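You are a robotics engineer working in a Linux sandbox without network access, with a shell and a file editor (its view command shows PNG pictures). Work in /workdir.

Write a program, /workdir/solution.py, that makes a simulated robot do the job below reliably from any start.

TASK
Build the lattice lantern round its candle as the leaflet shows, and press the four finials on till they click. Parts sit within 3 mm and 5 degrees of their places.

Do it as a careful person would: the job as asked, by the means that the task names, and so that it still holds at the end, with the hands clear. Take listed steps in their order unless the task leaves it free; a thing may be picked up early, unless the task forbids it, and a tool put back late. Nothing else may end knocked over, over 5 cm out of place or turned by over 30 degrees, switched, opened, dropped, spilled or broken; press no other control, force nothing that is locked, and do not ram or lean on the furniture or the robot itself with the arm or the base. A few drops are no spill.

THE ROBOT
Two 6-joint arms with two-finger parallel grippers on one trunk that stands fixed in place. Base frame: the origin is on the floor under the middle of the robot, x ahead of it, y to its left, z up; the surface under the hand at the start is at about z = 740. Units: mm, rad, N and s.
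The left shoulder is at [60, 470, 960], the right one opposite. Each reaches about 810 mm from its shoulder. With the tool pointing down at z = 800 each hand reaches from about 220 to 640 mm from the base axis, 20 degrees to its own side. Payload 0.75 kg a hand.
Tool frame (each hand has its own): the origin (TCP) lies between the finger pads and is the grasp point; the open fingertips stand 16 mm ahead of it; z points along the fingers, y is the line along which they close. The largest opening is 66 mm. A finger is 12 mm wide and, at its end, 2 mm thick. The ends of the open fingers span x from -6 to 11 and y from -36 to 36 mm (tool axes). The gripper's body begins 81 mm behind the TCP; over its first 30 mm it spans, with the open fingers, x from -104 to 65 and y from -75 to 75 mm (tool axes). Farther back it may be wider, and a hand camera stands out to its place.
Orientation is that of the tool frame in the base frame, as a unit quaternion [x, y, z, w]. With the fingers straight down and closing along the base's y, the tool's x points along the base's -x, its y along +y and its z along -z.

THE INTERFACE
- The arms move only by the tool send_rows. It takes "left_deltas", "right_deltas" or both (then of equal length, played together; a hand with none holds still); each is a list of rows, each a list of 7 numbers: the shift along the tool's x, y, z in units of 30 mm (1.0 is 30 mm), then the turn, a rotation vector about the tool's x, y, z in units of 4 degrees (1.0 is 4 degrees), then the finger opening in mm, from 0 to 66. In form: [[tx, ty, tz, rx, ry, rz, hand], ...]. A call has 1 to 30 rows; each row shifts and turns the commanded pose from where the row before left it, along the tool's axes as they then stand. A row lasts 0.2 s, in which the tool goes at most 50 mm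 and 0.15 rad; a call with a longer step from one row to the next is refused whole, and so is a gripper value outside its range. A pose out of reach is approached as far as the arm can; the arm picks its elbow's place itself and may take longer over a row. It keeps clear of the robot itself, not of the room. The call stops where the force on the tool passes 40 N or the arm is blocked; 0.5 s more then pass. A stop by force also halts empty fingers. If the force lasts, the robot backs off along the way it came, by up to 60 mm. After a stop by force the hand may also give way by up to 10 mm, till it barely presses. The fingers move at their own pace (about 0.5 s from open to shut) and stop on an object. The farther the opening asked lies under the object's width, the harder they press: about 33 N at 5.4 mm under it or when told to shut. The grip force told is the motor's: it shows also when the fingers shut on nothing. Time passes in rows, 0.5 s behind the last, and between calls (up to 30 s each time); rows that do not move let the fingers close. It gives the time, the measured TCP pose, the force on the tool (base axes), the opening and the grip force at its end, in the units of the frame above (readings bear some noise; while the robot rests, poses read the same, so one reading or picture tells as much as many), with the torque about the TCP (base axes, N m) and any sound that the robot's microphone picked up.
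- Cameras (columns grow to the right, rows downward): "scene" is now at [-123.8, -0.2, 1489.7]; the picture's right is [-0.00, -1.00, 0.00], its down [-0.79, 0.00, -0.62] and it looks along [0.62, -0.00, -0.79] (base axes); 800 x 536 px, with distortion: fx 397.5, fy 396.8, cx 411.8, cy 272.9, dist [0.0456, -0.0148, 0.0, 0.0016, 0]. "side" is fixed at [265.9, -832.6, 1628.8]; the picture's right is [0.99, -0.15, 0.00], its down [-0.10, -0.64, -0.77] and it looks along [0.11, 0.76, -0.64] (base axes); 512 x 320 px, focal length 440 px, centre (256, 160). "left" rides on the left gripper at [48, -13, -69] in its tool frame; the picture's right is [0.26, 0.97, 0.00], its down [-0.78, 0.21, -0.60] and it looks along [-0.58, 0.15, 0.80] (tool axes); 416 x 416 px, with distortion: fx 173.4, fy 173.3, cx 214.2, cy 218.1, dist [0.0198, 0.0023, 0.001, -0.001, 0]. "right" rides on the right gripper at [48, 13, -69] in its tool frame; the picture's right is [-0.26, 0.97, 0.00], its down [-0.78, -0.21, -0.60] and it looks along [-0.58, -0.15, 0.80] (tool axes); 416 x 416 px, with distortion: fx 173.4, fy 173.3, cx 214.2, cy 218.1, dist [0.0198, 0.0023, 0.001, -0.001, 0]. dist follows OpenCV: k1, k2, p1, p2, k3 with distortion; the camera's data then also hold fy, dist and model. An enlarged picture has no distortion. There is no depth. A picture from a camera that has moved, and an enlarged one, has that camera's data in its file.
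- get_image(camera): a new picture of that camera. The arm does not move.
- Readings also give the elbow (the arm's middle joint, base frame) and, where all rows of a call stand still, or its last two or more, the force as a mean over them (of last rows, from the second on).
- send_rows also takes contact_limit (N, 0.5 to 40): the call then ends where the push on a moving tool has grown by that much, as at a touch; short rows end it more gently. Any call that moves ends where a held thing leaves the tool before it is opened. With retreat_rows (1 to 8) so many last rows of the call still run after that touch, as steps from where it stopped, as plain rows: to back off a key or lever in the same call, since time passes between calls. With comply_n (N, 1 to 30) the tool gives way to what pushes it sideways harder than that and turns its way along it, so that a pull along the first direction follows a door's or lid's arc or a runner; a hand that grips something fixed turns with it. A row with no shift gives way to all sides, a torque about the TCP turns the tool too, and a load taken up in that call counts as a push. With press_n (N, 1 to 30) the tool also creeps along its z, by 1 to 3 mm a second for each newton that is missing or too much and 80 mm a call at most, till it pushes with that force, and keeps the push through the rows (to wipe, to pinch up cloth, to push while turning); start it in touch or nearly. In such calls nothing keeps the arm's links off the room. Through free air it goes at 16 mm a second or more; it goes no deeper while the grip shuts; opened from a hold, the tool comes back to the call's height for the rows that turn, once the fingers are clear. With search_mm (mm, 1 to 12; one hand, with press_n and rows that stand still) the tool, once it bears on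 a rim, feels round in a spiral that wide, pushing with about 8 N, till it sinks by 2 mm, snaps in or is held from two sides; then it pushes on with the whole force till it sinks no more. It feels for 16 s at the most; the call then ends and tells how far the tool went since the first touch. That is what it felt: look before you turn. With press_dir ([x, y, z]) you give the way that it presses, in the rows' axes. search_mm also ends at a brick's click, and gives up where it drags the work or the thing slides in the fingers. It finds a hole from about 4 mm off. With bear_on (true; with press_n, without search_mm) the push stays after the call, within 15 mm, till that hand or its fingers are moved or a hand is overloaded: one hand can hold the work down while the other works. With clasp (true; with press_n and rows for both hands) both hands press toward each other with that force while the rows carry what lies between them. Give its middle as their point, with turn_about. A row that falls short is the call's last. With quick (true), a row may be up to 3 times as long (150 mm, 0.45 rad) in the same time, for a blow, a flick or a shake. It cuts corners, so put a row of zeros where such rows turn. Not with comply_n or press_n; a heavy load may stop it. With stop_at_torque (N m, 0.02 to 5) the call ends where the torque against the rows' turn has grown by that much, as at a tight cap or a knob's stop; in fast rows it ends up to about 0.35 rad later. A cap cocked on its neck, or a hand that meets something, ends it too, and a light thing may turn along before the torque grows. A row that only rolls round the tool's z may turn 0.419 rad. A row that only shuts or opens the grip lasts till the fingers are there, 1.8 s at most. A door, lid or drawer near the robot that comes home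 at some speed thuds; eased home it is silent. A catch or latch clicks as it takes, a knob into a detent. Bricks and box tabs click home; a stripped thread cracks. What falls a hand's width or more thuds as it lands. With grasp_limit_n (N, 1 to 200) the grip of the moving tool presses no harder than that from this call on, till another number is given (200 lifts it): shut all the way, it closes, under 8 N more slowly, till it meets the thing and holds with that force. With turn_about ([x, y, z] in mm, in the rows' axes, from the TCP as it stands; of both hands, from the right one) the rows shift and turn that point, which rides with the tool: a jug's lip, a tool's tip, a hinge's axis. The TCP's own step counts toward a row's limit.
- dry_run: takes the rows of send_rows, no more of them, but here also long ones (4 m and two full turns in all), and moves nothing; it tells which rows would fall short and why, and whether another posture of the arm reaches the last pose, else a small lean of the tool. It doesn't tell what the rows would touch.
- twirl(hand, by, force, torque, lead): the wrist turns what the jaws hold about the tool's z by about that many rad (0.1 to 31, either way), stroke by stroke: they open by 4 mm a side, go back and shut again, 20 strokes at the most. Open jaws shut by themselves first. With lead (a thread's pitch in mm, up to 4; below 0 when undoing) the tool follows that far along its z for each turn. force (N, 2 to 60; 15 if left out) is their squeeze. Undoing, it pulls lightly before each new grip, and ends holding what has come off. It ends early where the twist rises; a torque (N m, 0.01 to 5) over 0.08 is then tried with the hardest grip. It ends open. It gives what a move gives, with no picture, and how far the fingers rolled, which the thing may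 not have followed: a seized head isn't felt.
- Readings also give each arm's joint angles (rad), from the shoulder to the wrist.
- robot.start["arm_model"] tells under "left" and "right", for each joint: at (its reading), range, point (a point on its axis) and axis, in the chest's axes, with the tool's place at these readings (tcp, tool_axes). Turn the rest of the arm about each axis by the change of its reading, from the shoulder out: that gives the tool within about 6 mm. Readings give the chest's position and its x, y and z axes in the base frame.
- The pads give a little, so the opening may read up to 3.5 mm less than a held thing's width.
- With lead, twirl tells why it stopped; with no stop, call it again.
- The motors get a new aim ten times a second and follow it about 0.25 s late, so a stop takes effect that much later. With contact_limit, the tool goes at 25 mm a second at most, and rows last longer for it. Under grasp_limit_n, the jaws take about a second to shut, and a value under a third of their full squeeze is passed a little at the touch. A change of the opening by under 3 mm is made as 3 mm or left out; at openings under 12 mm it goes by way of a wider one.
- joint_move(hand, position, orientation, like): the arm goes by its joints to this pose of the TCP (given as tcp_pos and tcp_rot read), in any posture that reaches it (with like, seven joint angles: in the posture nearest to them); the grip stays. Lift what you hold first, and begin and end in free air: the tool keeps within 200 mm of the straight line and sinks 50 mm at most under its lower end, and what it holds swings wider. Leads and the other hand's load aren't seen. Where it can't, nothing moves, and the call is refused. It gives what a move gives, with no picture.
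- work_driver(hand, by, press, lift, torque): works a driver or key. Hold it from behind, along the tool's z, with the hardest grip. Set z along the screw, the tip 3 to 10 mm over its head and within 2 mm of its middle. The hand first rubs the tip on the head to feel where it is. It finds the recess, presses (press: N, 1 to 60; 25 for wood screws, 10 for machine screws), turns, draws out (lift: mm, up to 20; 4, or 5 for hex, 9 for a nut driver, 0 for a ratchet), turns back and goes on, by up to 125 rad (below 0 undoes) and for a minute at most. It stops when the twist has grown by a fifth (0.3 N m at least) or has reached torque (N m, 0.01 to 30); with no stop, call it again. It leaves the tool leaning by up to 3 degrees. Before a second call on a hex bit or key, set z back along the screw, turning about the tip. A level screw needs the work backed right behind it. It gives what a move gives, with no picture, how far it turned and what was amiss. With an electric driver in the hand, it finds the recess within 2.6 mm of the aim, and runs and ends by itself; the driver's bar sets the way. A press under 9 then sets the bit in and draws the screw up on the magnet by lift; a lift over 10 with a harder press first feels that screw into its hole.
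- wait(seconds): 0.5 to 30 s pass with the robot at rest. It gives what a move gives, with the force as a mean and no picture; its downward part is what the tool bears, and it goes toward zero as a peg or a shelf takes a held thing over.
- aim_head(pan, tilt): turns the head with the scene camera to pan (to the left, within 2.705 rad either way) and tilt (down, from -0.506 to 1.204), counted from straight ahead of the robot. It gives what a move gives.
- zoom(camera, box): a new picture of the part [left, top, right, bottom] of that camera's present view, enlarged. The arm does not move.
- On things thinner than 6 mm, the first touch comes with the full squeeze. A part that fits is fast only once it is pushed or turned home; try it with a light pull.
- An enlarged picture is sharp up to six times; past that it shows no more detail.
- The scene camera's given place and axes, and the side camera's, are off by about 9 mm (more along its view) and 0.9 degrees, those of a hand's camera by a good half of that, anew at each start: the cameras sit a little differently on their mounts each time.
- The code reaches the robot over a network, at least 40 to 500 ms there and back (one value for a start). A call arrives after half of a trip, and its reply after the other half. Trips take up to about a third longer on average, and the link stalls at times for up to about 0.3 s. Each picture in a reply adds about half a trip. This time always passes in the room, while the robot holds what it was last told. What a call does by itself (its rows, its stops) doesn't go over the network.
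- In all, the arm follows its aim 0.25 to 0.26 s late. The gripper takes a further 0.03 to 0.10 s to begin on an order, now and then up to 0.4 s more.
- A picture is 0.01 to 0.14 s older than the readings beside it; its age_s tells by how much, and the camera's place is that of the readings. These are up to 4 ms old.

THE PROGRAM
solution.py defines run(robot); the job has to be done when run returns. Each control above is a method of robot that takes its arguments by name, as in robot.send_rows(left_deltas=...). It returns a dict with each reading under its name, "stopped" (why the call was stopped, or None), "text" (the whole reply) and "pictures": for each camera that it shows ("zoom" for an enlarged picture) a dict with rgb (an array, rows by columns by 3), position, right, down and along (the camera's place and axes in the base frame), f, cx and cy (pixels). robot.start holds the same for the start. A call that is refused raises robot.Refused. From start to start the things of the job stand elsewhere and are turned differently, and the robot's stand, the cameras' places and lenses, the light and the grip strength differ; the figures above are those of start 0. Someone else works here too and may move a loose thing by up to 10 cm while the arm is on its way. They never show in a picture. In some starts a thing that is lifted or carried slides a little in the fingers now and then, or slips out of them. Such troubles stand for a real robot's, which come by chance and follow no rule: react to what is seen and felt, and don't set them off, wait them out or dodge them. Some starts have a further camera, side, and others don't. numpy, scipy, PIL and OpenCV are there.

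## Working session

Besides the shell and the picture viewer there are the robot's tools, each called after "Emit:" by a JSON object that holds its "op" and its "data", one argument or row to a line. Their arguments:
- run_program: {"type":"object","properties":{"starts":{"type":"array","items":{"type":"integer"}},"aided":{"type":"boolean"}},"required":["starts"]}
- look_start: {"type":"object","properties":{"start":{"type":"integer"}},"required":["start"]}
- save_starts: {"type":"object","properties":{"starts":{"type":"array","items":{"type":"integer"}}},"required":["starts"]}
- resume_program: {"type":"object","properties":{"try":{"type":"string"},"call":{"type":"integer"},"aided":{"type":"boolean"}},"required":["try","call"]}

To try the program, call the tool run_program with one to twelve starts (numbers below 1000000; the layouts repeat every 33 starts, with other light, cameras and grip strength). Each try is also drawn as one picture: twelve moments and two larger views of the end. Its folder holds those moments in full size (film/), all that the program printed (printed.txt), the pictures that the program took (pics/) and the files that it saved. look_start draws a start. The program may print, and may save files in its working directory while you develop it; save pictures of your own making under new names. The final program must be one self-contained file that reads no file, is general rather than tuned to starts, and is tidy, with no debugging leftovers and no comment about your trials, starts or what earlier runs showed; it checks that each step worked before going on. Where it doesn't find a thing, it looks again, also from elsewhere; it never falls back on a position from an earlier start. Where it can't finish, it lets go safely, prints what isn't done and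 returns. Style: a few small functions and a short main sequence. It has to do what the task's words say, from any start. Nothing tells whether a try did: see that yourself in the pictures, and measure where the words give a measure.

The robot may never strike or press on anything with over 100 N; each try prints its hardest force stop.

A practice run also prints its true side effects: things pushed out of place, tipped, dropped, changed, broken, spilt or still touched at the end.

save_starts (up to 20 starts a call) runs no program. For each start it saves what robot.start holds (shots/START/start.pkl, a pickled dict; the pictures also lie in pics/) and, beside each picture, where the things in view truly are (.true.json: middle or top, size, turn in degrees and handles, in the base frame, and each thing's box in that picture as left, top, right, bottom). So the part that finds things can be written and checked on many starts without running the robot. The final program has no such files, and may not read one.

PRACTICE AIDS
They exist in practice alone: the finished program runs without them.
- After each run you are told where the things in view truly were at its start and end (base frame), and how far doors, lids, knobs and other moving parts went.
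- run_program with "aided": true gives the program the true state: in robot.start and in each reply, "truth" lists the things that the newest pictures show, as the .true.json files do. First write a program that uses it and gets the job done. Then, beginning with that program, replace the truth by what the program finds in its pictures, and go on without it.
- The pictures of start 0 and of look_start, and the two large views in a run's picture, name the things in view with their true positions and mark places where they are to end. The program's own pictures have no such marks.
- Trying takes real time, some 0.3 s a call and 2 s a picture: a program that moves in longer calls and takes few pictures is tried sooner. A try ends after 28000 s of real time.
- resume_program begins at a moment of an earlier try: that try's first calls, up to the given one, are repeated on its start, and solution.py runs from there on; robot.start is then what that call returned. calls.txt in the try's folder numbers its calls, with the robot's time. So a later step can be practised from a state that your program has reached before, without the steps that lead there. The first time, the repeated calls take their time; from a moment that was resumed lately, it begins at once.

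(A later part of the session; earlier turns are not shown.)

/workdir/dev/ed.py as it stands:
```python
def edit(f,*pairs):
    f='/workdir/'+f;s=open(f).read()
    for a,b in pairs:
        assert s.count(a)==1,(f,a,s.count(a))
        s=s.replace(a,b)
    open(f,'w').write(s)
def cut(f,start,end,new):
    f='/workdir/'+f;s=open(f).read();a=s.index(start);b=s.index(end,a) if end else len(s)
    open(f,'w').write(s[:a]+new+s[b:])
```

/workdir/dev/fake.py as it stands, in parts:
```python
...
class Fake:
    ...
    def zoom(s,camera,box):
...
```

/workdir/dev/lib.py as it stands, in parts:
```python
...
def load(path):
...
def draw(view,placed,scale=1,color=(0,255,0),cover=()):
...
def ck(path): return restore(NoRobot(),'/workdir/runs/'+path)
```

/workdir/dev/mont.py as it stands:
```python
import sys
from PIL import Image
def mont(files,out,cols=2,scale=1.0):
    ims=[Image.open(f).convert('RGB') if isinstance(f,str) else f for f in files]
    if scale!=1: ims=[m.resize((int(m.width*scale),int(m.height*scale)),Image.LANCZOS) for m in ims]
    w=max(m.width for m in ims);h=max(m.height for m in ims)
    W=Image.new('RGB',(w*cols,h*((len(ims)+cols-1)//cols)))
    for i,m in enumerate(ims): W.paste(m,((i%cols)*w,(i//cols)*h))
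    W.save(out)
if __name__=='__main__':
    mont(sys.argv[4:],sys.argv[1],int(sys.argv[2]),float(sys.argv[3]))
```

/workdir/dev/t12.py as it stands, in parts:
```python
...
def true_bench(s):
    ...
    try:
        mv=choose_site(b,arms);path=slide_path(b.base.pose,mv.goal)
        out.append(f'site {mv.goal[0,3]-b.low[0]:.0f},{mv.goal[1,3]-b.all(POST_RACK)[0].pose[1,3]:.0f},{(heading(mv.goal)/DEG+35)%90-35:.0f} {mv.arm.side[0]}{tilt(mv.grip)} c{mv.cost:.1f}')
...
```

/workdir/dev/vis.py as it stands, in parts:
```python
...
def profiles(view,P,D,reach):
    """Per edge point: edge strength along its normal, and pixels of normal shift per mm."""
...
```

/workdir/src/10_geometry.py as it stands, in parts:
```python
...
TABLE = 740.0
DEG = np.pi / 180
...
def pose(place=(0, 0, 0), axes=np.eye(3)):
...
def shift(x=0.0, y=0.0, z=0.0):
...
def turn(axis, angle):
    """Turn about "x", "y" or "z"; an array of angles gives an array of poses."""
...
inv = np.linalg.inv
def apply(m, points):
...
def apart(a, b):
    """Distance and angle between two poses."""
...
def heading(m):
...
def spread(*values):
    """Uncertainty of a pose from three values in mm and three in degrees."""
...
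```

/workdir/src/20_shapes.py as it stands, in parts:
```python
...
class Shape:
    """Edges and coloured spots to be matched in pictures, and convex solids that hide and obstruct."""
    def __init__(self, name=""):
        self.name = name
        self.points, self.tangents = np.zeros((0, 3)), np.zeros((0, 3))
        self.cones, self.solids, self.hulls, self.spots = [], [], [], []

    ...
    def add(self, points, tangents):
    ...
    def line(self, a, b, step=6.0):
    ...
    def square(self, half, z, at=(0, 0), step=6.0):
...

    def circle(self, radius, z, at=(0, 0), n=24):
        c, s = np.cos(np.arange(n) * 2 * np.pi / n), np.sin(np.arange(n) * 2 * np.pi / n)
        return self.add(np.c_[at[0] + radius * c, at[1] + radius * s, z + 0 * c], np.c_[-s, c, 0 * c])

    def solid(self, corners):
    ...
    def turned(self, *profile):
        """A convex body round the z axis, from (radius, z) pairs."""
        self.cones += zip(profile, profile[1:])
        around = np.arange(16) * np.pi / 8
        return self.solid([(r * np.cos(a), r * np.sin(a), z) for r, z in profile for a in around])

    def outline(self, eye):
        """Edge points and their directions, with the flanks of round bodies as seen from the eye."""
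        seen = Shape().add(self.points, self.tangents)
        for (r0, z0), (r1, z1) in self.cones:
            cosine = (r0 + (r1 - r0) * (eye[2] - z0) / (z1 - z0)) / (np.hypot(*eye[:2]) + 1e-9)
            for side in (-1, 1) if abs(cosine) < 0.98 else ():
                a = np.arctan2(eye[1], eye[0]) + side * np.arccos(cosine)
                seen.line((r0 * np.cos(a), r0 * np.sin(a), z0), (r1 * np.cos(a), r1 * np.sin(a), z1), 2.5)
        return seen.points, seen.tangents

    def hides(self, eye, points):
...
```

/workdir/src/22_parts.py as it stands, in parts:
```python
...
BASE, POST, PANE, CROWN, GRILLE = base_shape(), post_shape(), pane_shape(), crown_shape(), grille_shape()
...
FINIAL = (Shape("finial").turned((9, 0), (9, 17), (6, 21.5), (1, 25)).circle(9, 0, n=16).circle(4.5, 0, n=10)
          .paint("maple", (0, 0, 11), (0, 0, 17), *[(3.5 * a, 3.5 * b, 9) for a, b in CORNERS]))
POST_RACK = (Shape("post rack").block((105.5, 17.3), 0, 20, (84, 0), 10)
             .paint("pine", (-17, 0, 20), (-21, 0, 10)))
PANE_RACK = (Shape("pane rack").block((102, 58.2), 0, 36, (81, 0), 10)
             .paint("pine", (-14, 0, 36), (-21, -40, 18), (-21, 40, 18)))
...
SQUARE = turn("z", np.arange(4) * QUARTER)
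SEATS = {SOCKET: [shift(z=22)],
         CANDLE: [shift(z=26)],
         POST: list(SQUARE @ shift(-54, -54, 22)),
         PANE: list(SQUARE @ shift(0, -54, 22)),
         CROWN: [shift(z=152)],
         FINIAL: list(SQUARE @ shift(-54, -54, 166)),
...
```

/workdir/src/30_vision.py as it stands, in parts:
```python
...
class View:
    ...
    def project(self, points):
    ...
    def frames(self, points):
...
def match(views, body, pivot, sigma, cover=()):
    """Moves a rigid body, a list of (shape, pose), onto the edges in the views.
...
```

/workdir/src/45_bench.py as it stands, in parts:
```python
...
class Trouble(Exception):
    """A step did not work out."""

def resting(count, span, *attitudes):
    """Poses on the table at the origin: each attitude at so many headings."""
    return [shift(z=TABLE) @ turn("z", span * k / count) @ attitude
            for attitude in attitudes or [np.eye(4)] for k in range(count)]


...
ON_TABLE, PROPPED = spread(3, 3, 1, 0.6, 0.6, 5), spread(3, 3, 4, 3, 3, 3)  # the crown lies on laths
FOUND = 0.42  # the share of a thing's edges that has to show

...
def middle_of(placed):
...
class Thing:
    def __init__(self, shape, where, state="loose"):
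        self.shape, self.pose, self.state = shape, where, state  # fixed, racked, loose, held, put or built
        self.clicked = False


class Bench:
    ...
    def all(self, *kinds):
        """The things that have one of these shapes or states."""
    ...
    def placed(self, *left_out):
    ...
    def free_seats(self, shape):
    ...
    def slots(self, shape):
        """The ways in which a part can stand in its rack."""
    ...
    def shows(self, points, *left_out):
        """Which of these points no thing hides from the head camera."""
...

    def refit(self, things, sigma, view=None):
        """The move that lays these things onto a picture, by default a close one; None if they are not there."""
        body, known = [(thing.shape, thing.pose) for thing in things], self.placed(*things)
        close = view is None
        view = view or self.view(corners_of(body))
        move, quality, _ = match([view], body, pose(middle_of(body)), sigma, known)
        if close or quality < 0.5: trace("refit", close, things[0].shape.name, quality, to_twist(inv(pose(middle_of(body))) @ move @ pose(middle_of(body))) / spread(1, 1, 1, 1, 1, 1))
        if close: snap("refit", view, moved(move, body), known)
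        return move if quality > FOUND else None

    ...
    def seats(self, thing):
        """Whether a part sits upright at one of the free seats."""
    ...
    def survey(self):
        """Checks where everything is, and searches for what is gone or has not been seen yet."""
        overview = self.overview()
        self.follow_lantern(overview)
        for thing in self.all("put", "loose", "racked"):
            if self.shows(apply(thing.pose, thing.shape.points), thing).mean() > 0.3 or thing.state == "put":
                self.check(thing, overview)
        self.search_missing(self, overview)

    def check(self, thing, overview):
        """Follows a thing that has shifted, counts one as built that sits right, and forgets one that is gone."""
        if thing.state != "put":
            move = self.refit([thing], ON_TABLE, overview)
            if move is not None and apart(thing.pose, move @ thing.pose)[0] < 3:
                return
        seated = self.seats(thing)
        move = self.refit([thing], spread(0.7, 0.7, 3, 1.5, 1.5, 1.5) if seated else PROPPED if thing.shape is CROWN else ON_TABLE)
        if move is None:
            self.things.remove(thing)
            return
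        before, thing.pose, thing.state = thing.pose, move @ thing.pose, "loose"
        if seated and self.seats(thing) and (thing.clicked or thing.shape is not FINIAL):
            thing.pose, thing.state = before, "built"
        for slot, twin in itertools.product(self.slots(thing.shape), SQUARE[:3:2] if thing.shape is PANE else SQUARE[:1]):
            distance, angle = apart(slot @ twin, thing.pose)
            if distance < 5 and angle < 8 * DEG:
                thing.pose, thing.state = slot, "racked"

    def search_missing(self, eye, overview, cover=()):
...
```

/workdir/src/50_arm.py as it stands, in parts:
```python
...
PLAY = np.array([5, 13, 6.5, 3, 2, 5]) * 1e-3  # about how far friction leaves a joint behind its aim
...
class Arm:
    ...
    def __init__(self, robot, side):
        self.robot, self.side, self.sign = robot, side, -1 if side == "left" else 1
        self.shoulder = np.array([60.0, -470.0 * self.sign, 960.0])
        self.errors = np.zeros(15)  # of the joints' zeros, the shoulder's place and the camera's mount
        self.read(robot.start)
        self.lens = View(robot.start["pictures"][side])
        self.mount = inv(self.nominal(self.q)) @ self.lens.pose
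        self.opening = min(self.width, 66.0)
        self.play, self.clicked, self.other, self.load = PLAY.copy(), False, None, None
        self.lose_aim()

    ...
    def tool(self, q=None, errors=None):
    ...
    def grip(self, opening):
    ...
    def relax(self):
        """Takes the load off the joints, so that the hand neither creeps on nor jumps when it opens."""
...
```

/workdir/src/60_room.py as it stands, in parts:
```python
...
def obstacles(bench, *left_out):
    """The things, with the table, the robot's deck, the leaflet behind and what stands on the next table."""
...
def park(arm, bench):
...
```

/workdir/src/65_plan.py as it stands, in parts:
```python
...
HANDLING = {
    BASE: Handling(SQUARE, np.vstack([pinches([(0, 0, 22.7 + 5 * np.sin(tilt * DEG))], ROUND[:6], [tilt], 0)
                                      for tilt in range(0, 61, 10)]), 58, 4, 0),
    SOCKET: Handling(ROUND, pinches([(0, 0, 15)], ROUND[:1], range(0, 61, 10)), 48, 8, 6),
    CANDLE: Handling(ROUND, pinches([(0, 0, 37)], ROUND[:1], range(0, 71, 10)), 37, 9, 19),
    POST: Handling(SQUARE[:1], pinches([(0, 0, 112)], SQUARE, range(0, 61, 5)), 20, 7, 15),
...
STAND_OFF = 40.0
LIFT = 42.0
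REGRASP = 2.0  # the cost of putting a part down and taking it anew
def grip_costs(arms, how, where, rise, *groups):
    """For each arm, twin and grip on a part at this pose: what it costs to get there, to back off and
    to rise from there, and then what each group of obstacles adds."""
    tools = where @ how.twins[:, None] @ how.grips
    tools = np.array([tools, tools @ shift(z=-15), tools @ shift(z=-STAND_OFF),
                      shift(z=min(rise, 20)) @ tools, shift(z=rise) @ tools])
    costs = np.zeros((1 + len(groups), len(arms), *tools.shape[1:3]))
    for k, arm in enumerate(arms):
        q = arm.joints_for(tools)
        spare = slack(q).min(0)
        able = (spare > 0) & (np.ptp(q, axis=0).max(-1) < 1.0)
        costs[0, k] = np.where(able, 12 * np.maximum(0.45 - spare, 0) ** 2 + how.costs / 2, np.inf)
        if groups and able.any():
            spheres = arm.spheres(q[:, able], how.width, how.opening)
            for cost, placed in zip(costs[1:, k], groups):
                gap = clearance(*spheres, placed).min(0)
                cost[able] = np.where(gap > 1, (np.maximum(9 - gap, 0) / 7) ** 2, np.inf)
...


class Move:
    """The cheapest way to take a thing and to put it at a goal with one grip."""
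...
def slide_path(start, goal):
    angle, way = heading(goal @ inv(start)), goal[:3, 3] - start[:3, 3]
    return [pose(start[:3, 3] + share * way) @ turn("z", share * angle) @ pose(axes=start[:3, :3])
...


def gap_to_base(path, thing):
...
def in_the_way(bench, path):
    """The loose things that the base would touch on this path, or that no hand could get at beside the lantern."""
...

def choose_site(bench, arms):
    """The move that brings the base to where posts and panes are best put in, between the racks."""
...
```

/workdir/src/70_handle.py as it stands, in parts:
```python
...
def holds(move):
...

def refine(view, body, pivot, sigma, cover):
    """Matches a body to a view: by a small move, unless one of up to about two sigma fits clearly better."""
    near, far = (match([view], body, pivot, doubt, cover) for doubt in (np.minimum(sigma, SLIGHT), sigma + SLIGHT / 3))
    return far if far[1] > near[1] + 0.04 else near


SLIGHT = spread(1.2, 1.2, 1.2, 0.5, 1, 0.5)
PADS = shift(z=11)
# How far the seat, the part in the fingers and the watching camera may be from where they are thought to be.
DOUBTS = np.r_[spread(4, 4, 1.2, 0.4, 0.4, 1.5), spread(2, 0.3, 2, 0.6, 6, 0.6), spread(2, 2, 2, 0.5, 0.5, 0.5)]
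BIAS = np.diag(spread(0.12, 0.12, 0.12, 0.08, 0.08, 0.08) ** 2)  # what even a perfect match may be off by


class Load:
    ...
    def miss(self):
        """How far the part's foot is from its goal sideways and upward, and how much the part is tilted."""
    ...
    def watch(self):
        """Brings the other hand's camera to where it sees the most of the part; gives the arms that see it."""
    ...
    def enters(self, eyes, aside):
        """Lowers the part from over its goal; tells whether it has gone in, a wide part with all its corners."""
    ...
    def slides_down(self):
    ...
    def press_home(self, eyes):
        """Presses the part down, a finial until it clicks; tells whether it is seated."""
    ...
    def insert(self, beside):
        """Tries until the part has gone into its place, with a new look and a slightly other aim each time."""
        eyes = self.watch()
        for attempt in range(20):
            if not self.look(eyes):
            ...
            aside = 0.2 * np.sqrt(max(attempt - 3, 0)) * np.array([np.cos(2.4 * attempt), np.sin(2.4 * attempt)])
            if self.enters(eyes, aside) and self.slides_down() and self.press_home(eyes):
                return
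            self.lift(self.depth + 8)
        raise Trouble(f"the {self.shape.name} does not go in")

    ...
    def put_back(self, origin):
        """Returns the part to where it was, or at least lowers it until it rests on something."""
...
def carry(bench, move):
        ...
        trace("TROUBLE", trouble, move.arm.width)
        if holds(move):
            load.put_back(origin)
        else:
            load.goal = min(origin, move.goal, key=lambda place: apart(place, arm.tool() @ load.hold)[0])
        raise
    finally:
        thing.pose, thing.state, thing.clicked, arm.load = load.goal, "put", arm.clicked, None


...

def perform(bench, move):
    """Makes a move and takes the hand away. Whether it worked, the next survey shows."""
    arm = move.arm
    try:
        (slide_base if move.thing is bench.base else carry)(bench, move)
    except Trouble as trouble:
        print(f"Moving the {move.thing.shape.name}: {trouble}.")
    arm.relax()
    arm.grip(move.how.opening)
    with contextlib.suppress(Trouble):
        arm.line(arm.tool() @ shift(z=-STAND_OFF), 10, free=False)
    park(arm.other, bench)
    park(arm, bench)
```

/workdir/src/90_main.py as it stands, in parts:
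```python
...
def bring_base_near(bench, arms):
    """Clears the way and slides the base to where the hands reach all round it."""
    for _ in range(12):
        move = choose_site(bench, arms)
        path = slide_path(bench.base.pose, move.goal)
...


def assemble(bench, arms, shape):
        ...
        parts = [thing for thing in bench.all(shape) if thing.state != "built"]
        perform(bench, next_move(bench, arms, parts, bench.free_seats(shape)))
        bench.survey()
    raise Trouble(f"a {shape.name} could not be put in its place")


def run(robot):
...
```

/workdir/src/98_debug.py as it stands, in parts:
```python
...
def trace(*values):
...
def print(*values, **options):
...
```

```bash
cd /workdir/dev; python - <<'E'
from ed import *
cut('src/65_plan.py','def choose_site',None,'''def rate_sites(bench, arms):
    """Sites for the base between the racks, each with the cost of putting in posts and panes there."""
    racks = bench.all(POST_RACK, PANE_RACK)
    middle = np.mean([rack.pose[1, 3] for rack in racks]) + 20
    for x, y, angle in itertools.product((95, 115, 135), range(-40, 41, 20), np.arange(6) * 15 * DEG):
        site, total = shift(bench.low[0] + x, middle + y, TABLE) @ turn("z", angle), 0
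        if any(gap_to_base([site], rack) < 8 for rack in racks):
            continue
        for shape, groups in ((POST, []), (PANE, [[(POST, site @ seat) for seat in SEATS[POST]]])):
            how, starts = HANDLING[shape], [thing.pose for thing in bench.all(shape)] + bench.slots(shape)
            takings, puttings = (np.array([grip_costs(arms, how, where, rise, *groups).sum(0).min(1) for where in places])
                                 for places, rise in ((starts, LIFT), (site @ np.array(SEATS[shape]), how.depth + 12)))
            direct = np.minimum((takings[:, None] + puttings).min((2, 3)), 50)
            costs = np.minimum(direct[:4], direct.min(0) + 2 * REGRASP)
            total += costs[linear_sum_assignment(costs)].sum()
        yield total, site


def choose_site(bench, arms, sites):
    """The move that brings the base to the best of the rated sites that it can be slid to."""
    start, how, options = bench.base.pose, HANDLING[BASE], []
    for total, site in sites:
        site = min(site @ SQUARE, key=lambda twin: apart(start, twin)[1])
        path = slide_path(start, site)
        if all(gap_to_base(path, rack) > 2 for rack in bench.all(POST_RACK, PANE_RACK)):
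            options.append((total + 0.7 * len(in_the_way(bench, path)), path[-1]))
    for total, site in sorted(options, key=lambda option: option[0]):
        both = sum(grip_costs(arms, how, where, 5, obstacles(bench, bench.base, "loose")).sum(0) for where in (start, site))
        if both.min() < np.inf:
            trace("site", total, site[:2, 3], heading(site) / DEG % 90, both.min())
            return Move(arms, bench.base, how, site, both, both)
    raise Trouble("the base cannot be brought within reach")
''')
edit('src/65_plan.py',("angle, way = heading(goal @ inv(start)), goal[:3, 3] - start[:3, 3]","angle, way = heading(goal @ inv(start)), (goal - start)[:3, 3] * [1, 1, 0]"))
edit('src/90_main.py',("""    for _ in range(12):
        move = choose_site(bench, arms)""","""    sites = list(rate_sites(bench, arms))
    for _ in range(12):
        move = choose_site(bench, arms, sites)"""))
edit('dev/t12.py',("mv=choose_site(b,arms)","mv=choose_site(b,arms,list(rate_sites(b,arms)))"))
E
cat > v1.py <<'E'
from t12 import *
import cProfile,pstats
b=true_bench(0)
cProfile.run('S=list(rate_sites(b,arms))','/tmp/p');pstats.Stats('/tmp/p').sort_stats('tottime').print_stats(6)
print(len(S))
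for c,s in sorted(S,key=lambda x:x[0])[:6]: print(round(c,1),s[:2,3],round(heading(s)/DEG))
E
python v1.py | grep -v '^$' | cut -c1-150
```

```text
Thu Dec 31 09:16:15 2026    /tmp/p
         1622538 function calls in 7.231 seconds
   Ordered by: internal time
   List reduced from 148 to 6 due to restriction <6>
   ncalls  tottime  percall  cumtime  percall filename:lineno(function)
    94704    3.037    0.000    3.037    0.000 {method 'reduce' of 'numpy.ufunc' objects}
     1003    1.186    0.001    5.231    0.005 src:926(clearance)
     4175    0.577    0.000    2.568    0.001 src:163(distance)
     4032    0.373    0.000    0.782    0.000 src:778(joints_for)
    18380    0.358    0.000    0.388    0.000 src:43(apply)
    14172    0.196    0.000    0.379    0.000 src:30(turn)
56
7.9 [391.   62.5] 15
8.2 [391.   82.5] 15
8.3 [411.   62.5] 15
8.4 [411.   62.5] 0
9.0 [391.   62.5] 30
9.0 [411.   82.5] 15
```

```bash
cd /workdir/dev; python - <<'E'
from ed import *
edit('src/20_shapes.py',
("self.cones, self.solids, self.hulls, self.spots = [], [], [], []","self.profiles, self.solids, self.hulls, self.spots = [], [], [], []"),
("        self.cones += zip(profile, profile[1:])\n","        self.profiles.append(profile)\n"),
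('''        """Edge points and their directions, with the flanks of round bodies as seen from the eye."""
        seen = Shape().add(self.points, self.tangents)
        for (r0, z0), (r1, z1) in self.cones:
            cosine = (r0 + (r1 - r0) * (eye[2] - z0) / (z1 - z0)) / (np.hypot(*eye[:2]) + 1e-9)
            for side in (-1, 1) if abs(cosine) < 0.98 else ():
                a = np.arctan2(eye[1], eye[0]) + side * np.arccos(cosine)
                seen.line((r0 * np.cos(a), r0 * np.sin(a), z0), (r1 * np.cos(a), r1 * np.sin(a), z1), 2.5)
        return seen.points, seen.tangents
''','''        """Edge points and their directions, with the contours of round bodies as seen from the eye."""
        seen, bearing = Shape().add(self.points, self.tangents), np.arctan2(eye[1], eye[0])
        for profile, side in itertools.product(self.profiles, (-1, 1)):
            before = None
            for (r0, z0), (r1, z1) in zip(profile, profile[1:]):
                cosine = (r0 + (r1 - r0) * (eye[2] - z0) / (z1 - z0)) / (np.hypot(*eye[:2]) + 1e-9)
                a = bearing + side * np.arccos(np.clip(cosine, -1, 1))
                if abs(cosine) < 0.98:
                    seen.line((r0 * np.cos(a), r0 * np.sin(a), z0), (r1 * np.cos(a), r1 * np.sin(a), z1), 2.5)
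                if before is not None:
                    seen.arc(r0, z0, np.linspace(before, a, int(r0 * abs(a - before) / 2.5) + 2)[1:-1])
                before = a
        return seen.points, seen.tangents
'''),
('''    def circle(self, radius, z, at=(0, 0), n=24):
        c, s = np.cos(np.arange(n) * 2 * np.pi / n), np.sin(np.arange(n) * 2 * np.pi / n)
        return self.add(np.c_[at[0] + radius * c, at[1] + radius * s, z + 0 * c], np.c_[-s, c, 0 * c])
''','''    def arc(self, radius, z, angles, at=(0, 0)):
        c, s = np.cos(angles), np.sin(angles)
        return self.add(np.c_[at[0] + radius * c, at[1] + radius * s, z + 0 * c], np.c_[-s, c, 0 * c])

    def circle(self, radius, z, at=(0, 0), n=24):
        return self.arc(radius, z, np.arange(n) * 2 * np.pi / n, at)
'''))
E
cat > v2.py <<'E'
from lib import *
import lib
lib.snap=lambda *a:None
for run,c in (('024_start48',788),('024_start73',779)):
  b,arms=ck(f'{run}/ck{c}.pkl')
  fs=sorted(glob.glob(f'/workdir/runs/{run}/pics/*zoom.json'))
  ims=[]
  for f in fs:
    n=int(os.path.basename(f).split('_')[0])
    d=json.load(open(f))
    if d['position'][2]<1400: continue
    v=load(f[:-5]);v.pose=b.wide.pose
    if v.focal<1500: continue
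    out=[]
    for s in b.base.pose@np.array(SEATS[FINIAL]):
        if not v.frames(s[None,:3,3])[0]: out.append('   -');continue
        mv,q,_=match([v],[(FINIAL,s)],s@shift(z=12),spread(.7,.7,3,1.5,1.5,1.5),[x for x in b.placed() if x[0] is not FINIAL])
        out.append(f'{q:.2f}/{apart(mv@s,s)[0]:.1f}')
    ims.append((n,out,v))
  for n,out,v in ims[-14:] if c==788 else [x for x in ims][30:52]: print(run,n,int(v.focal),*out)
E
python v2.py
```

```text
024_start48 807 2414 0.60/0.1 0.32/0.2    - 0.02/2.6
024_start48 808 2415 0.60/0.1    -    -    -
024_start48 809 2412 0.56/0.2 0.36/0.1    -    -
024_start48 810 2402    - 0.31/0.2    -    -
024_start48 811 2392    - 0.30/0.1    -    -
024_start48 812 2392 0.59/0.1 0.31/0.1    -    -
024_start48 813 2420    - 0.39/0.2    -    -
024_start48 846 1570 0.62/0.2 0.40/0.3 0.45/0.5 0.66/0.1
024_start48 847 2415 0.60/0.2 0.45/0.4 0.36/0.6 0.59/0.1
024_start48 848 2415 0.60/0.1    -    -    -
024_start48 849 2395 0.40/0.3 0.36/0.6    -    -
024_start48 850 2392 0.57/0.1 0.30/0.4    -    -
024_start48 851 2402    - 0.32/0.4    -    -
024_start48 852 2392 0.61/0.2 0.30/0.4    - 0.79/0.1
024_start73 1186 1647 0.14/1.0 0.09/1.0 0.12/3.6 0.10/1.8
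024_start73 1187 2505    -    -    -    -
024_start73 118 2500    -    -    -    -
024_start73 119 2507    -    -    -    -
024_start73 120 2476    -    - 0.03/0.2    -
024_start73 1216 1647 0.25/0.7 0.04/0.4 0.12/2.6 0.10/1.9
024_start73 1217 2503    -    -    -    -
024_start73 1246 1638 0.26/0.8 0.03/0.3 0.18/6.8 0.06/1.2
024_start73 1247 2476    -    -    -    -
024_start73 1275 1638 0.23/0.8 0.07/0.3 0.11/2.9 0.06/1.7
024_start73 1276 2505    -    -    -    -
024_start73 145 2478 0.07/0.9    -    - 0.01/0.2
024_start73 146 2500    -    -    -    -
024_start73 147 2478    -    - 0.02/1.6    -
024_start73 148 2507    -    -    -    -
024_start73 149 2502    -    - 0.02/1.4    -
024_start73 150 2478    -    - 0.01/0.9    -
024_start73 151 2505    -    -    -    -
024_start73 152 2507    -    -    -    -
024_start73 196 2478 0.07/1.0    -    - 0.01/0.8
024_start73 197 2476 0.06/0.8    -    - 0.01/0.9
024_start73 198 2500    -    -    -    -
```

```bash
cd /workdir/dev; cat > v3.py <<'E'
from lib import *
b,arms=ck('024_start48/ck788.pkl')
v=load('/workdir/runs/024_start48/pics/847_zoom.png');v.pose=b.wide.pose
tiles=[]
for row in (0,1):
  t=[]
  for s in b.base.pose@np.array(SEATS[FINIAL]):
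    mv,q,_=match([v],[(FINIAL,s)],s@shift(z=12),spread(.7,.7,3,1.5,1.5,1.5))
    im=np.array(draw(v,[(FINIAL,mv@s)]*row,3));u=(v.project(apply(s,[0,0,10]))*3).astype(int)
    im=np.pad(im,((200,200),(200,200),(0,0)));t.append(im[u[1]+50:u[1]+350,u[0]+50:u[0]+350])
  tiles.append(np.hstack(t))
Image.fromarray(np.vstack(tiles)).save('../pics/a.png')
E
python v3.py
```

```text
(no output)
```

View /workdir/pics/a.png

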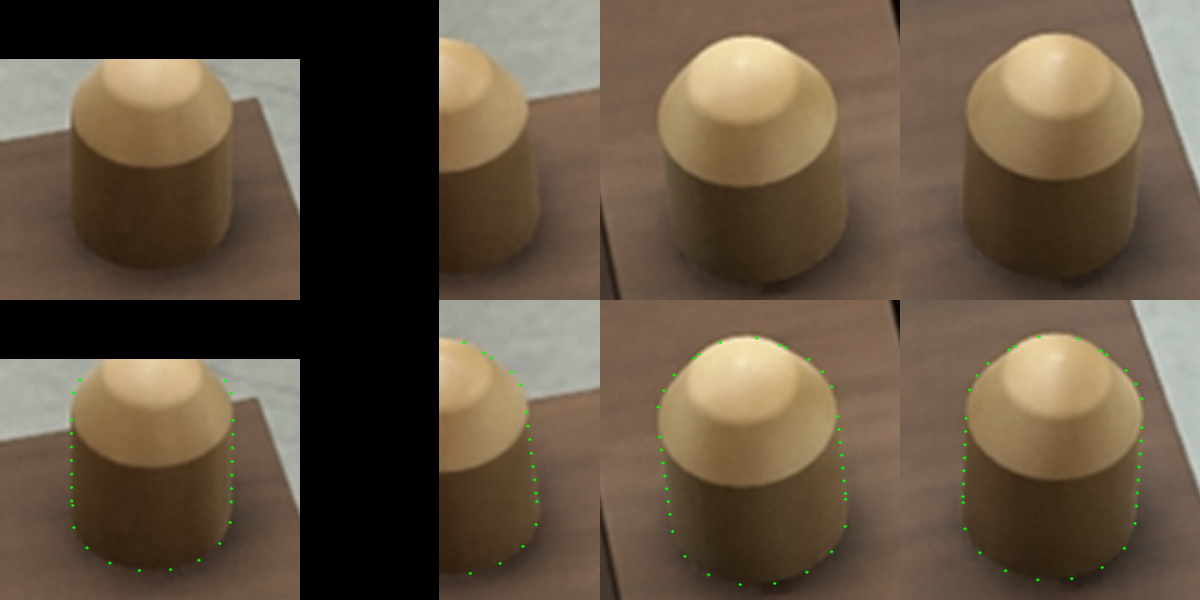

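```bash
cd /workdir/dev; python - <<'E'
from ed import *
edit('src/45_bench.py',
("        self.clicked = False\n",""),
('''    def refit(self, things, sigma, view=None):''','''    def refit(self, things, sigma, view=None, enough=FOUND):'''),
("        move, quality, _ = match([view], body, pose(middle_of(body)), sigma, known)\n","        move, quality, _ = refine(view, body, pose(middle_of(body)), sigma, known)\n"),
("return move if quality > FOUND else None","return move if quality > enough else None"),
('''        move = self.refit([thing], spread(0.7, 0.7, 3, 1.5, 1.5, 1.5) if seated else PROPPED if thing.shape is CROWN else ON_TABLE)
''','''        sigma = IN_SEAT if seated else PROPPED if thing.shape is CROWN else ON_TABLE
        move = self.refit([thing], sigma, enough=0.25 if seated and thing.shape is FINIAL else FOUND)
'''),
("if seated and self.seats(thing) and (thing.clicked or thing.shape is not FINIAL):","if seated and self.seats(thing) and thing.shape is not FINIAL:"),
("FOUND = 0.42","IN_SEAT = spread(1, 1, 7, 2, 2, 1.5)\nFOUND = 0.42"),
('''        self.search_missing(self, overview)

    def check''','''        self.search_missing(self, overview)
        trace("built", *[f"{t.shape.name[:3]}:{self.shows(apply(t.pose, t.shape.points), t).mean():.1f}/{match([overview], [(t.shape, t.pose)], t.pose, SLIGHT, self.placed(t))[1]:.2f}" for t in self.all("built")])

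    def check'''))
refine='''def refine(view, body, pivot, sigma, cover):
    """Matches a body to a view: by a small move, unless one of up to about two sigma fits clearly better."""
    near, far = (match([view], body, pivot, doubt, cover) for doubt in (np.minimum(sigma, SLIGHT), sigma + SLIGHT / 3))
    return far if far[1] > near[1] + 0.04 else near


SLIGHT = spread(1.2, 1.2, 1.2, 0.5, 1, 0.5)
'''
edit('src/70_handle.py',(refine,''),
('''        eyes = self.watch()
        for attempt in range(20):''','''        eyes, jams = self.watch(), 0
        for attempt in range(16):'''),
('''            if self.enters(eyes, aside) and self.slides_down() and self.press_home(eyes):
                return
            self.lift''','''            if self.enters(eyes, aside) or self.arm.clicked:
                if self.slides_down() and self.press_home(eyes):
                    return
                jams += self.miss()[1] < min(self.depth / 2, 20)
                if jams == 2:
                    raise Stuck(f"the {self.shape.name} does not go right home")
            self.lift'''),
('''        if holds(move):
            load.put_back(origin)
        else:
            load.goal = min(origin, move.goal, key=lambda place: apart(place, arm.tool() @ load.hold)[0])
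        raise
    finally:
        thing.pose, thing.state, thing.clicked, arm.load = load.goal, "put", arm.clicked, None
''','''        if holds(move) and not (arm.clicked or isinstance(trouble, Stuck)):
            load.put_back(origin)
        load.goal = min(origin, move.goal, key=lambda place: apart(place, arm.tool() @ load.hold)[0])
        raise
    finally:
        thing.pose, thing.state, arm.load = load.goal, "built" if arm.clicked and thing.shape is FINIAL else "put", None
'''))
cut('src/70_handle.py','def perform',None,'''def perform(bench, move):
    """Makes a move, takes the hands away and looks at the result. Grips that failed are avoided from then on."""
    arm, thing, tools = move.arm, move.thing, [move.thing.pose @ move.grip, move.goal @ move.grip]
    try:
        (slide_base if thing is bench.base else carry)(bench, move)
    except Trouble as trouble:
        print(f"Moving the {thing.shape.name}: {trouble}.")
        arm.mishaps += tools
    with contextlib.suppress(Trouble):
        arm.relax()
    arm.grip(move.how.opening)
    with contextlib.suppress(Trouble):
        arm.line(arm.tool() @ shift(z=-STAND_OFF), 10, free=False)
    park(arm.other, bench)
    park(arm, bench)
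    bench.survey()
''')
open('../src/30_vision.py','a').write('''

SLIGHT = spread(1.2, 1.2, 1.2, 0.5, 1, 0.5)


'''+refine[:refine.index('\n\nSLIGHT')])
edit('src/45_bench.py',('''def resting(''','''class Stuck(Trouble):
    """A part has gone most of the way into its place, and is best let go of there."""


def resting('''))
edit('src/50_arm.py',("self.play, self.clicked, self.other, self.load = PLAY.copy(), False, None, None","self.play, self.clicked, self.other, self.load, self.mishaps = PLAY.copy(), False, None, None, []"))
edit('src/65_plan.py',('''        if groups and able.any():''','''        for tool in arm.mishaps:
            costs[0, k] += np.exp(-np.square((tools[0] - tool) * [3, 3, 3, 1 / 40]).sum((-2, -1)))
        if groups and able.any():'''))
edit('src/90_main.py',('''            perform(bench, move)
        bench.survey()
''','''            perform(bench, move)
'''),('''bench.free_seats(shape)))
        bench.survey()
''','''bench.free_seats(shape)))
'''))
E
tail -12 ../src/30_vision.py; grep -n "clicked" ../src/*.py | cut -c1-160; ./build.sh dev/ck.py dev/resume.py
```

```text
            twist = twist + np.linalg.solve(information + np.diag(sigma ** -2),
                                            rates.T @ (weight * offset) / 4 - twist / sigma ** 2)
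    return pivot @ from_twist(twist) @ inv(pivot), weight.sum() / max(len(weight), expected), information


SLIGHT = spread(1.2, 1.2, 1.2, 0.5, 1, 0.5)


def refine(view, body, pivot, sigma, cover):
    """Matches a body to a view: by a small move, unless one of up to about two sigma fits clearly better."""
    near, far = (match([view], body, pivot, doubt, cover) for doubt in (np.minimum(sigma, SLIGHT), sigma + SLIGHT / 3))
    return far if far[1] > near[1] + 0.04 else near
../src/50_arm.py:40:        self.play, self.clicked, self.other, self.load, self.mishaps = PLAY.copy(), False, None, None, []
../src/50_arm.py:92:            self.clicked |= "snap" in heard or "click" in heard
../src/70_handle.py:161:            if self.arm.clicked if self.shape is FINIAL else self.miss()[1] < 1.5:
../src/70_handle.py:165:            return self.arm.clicked
../src/70_handle.py:179:            if self.enters(eyes, aside) or self.arm.clicked:
../src/70_handle.py:222:    thing.state, arm.load, arm.clicked = "held", load, False
../src/70_handle.py:228:        if holds(move) and not (arm.clicked or isinstance(trouble, Stuck)):
../src/70_handle.py:233:        thing.pose, thing.state, arm.load = load.goal, "built" if arm.clicked and thing.shape is FINIAL else "put", None
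1677 solution.py
```

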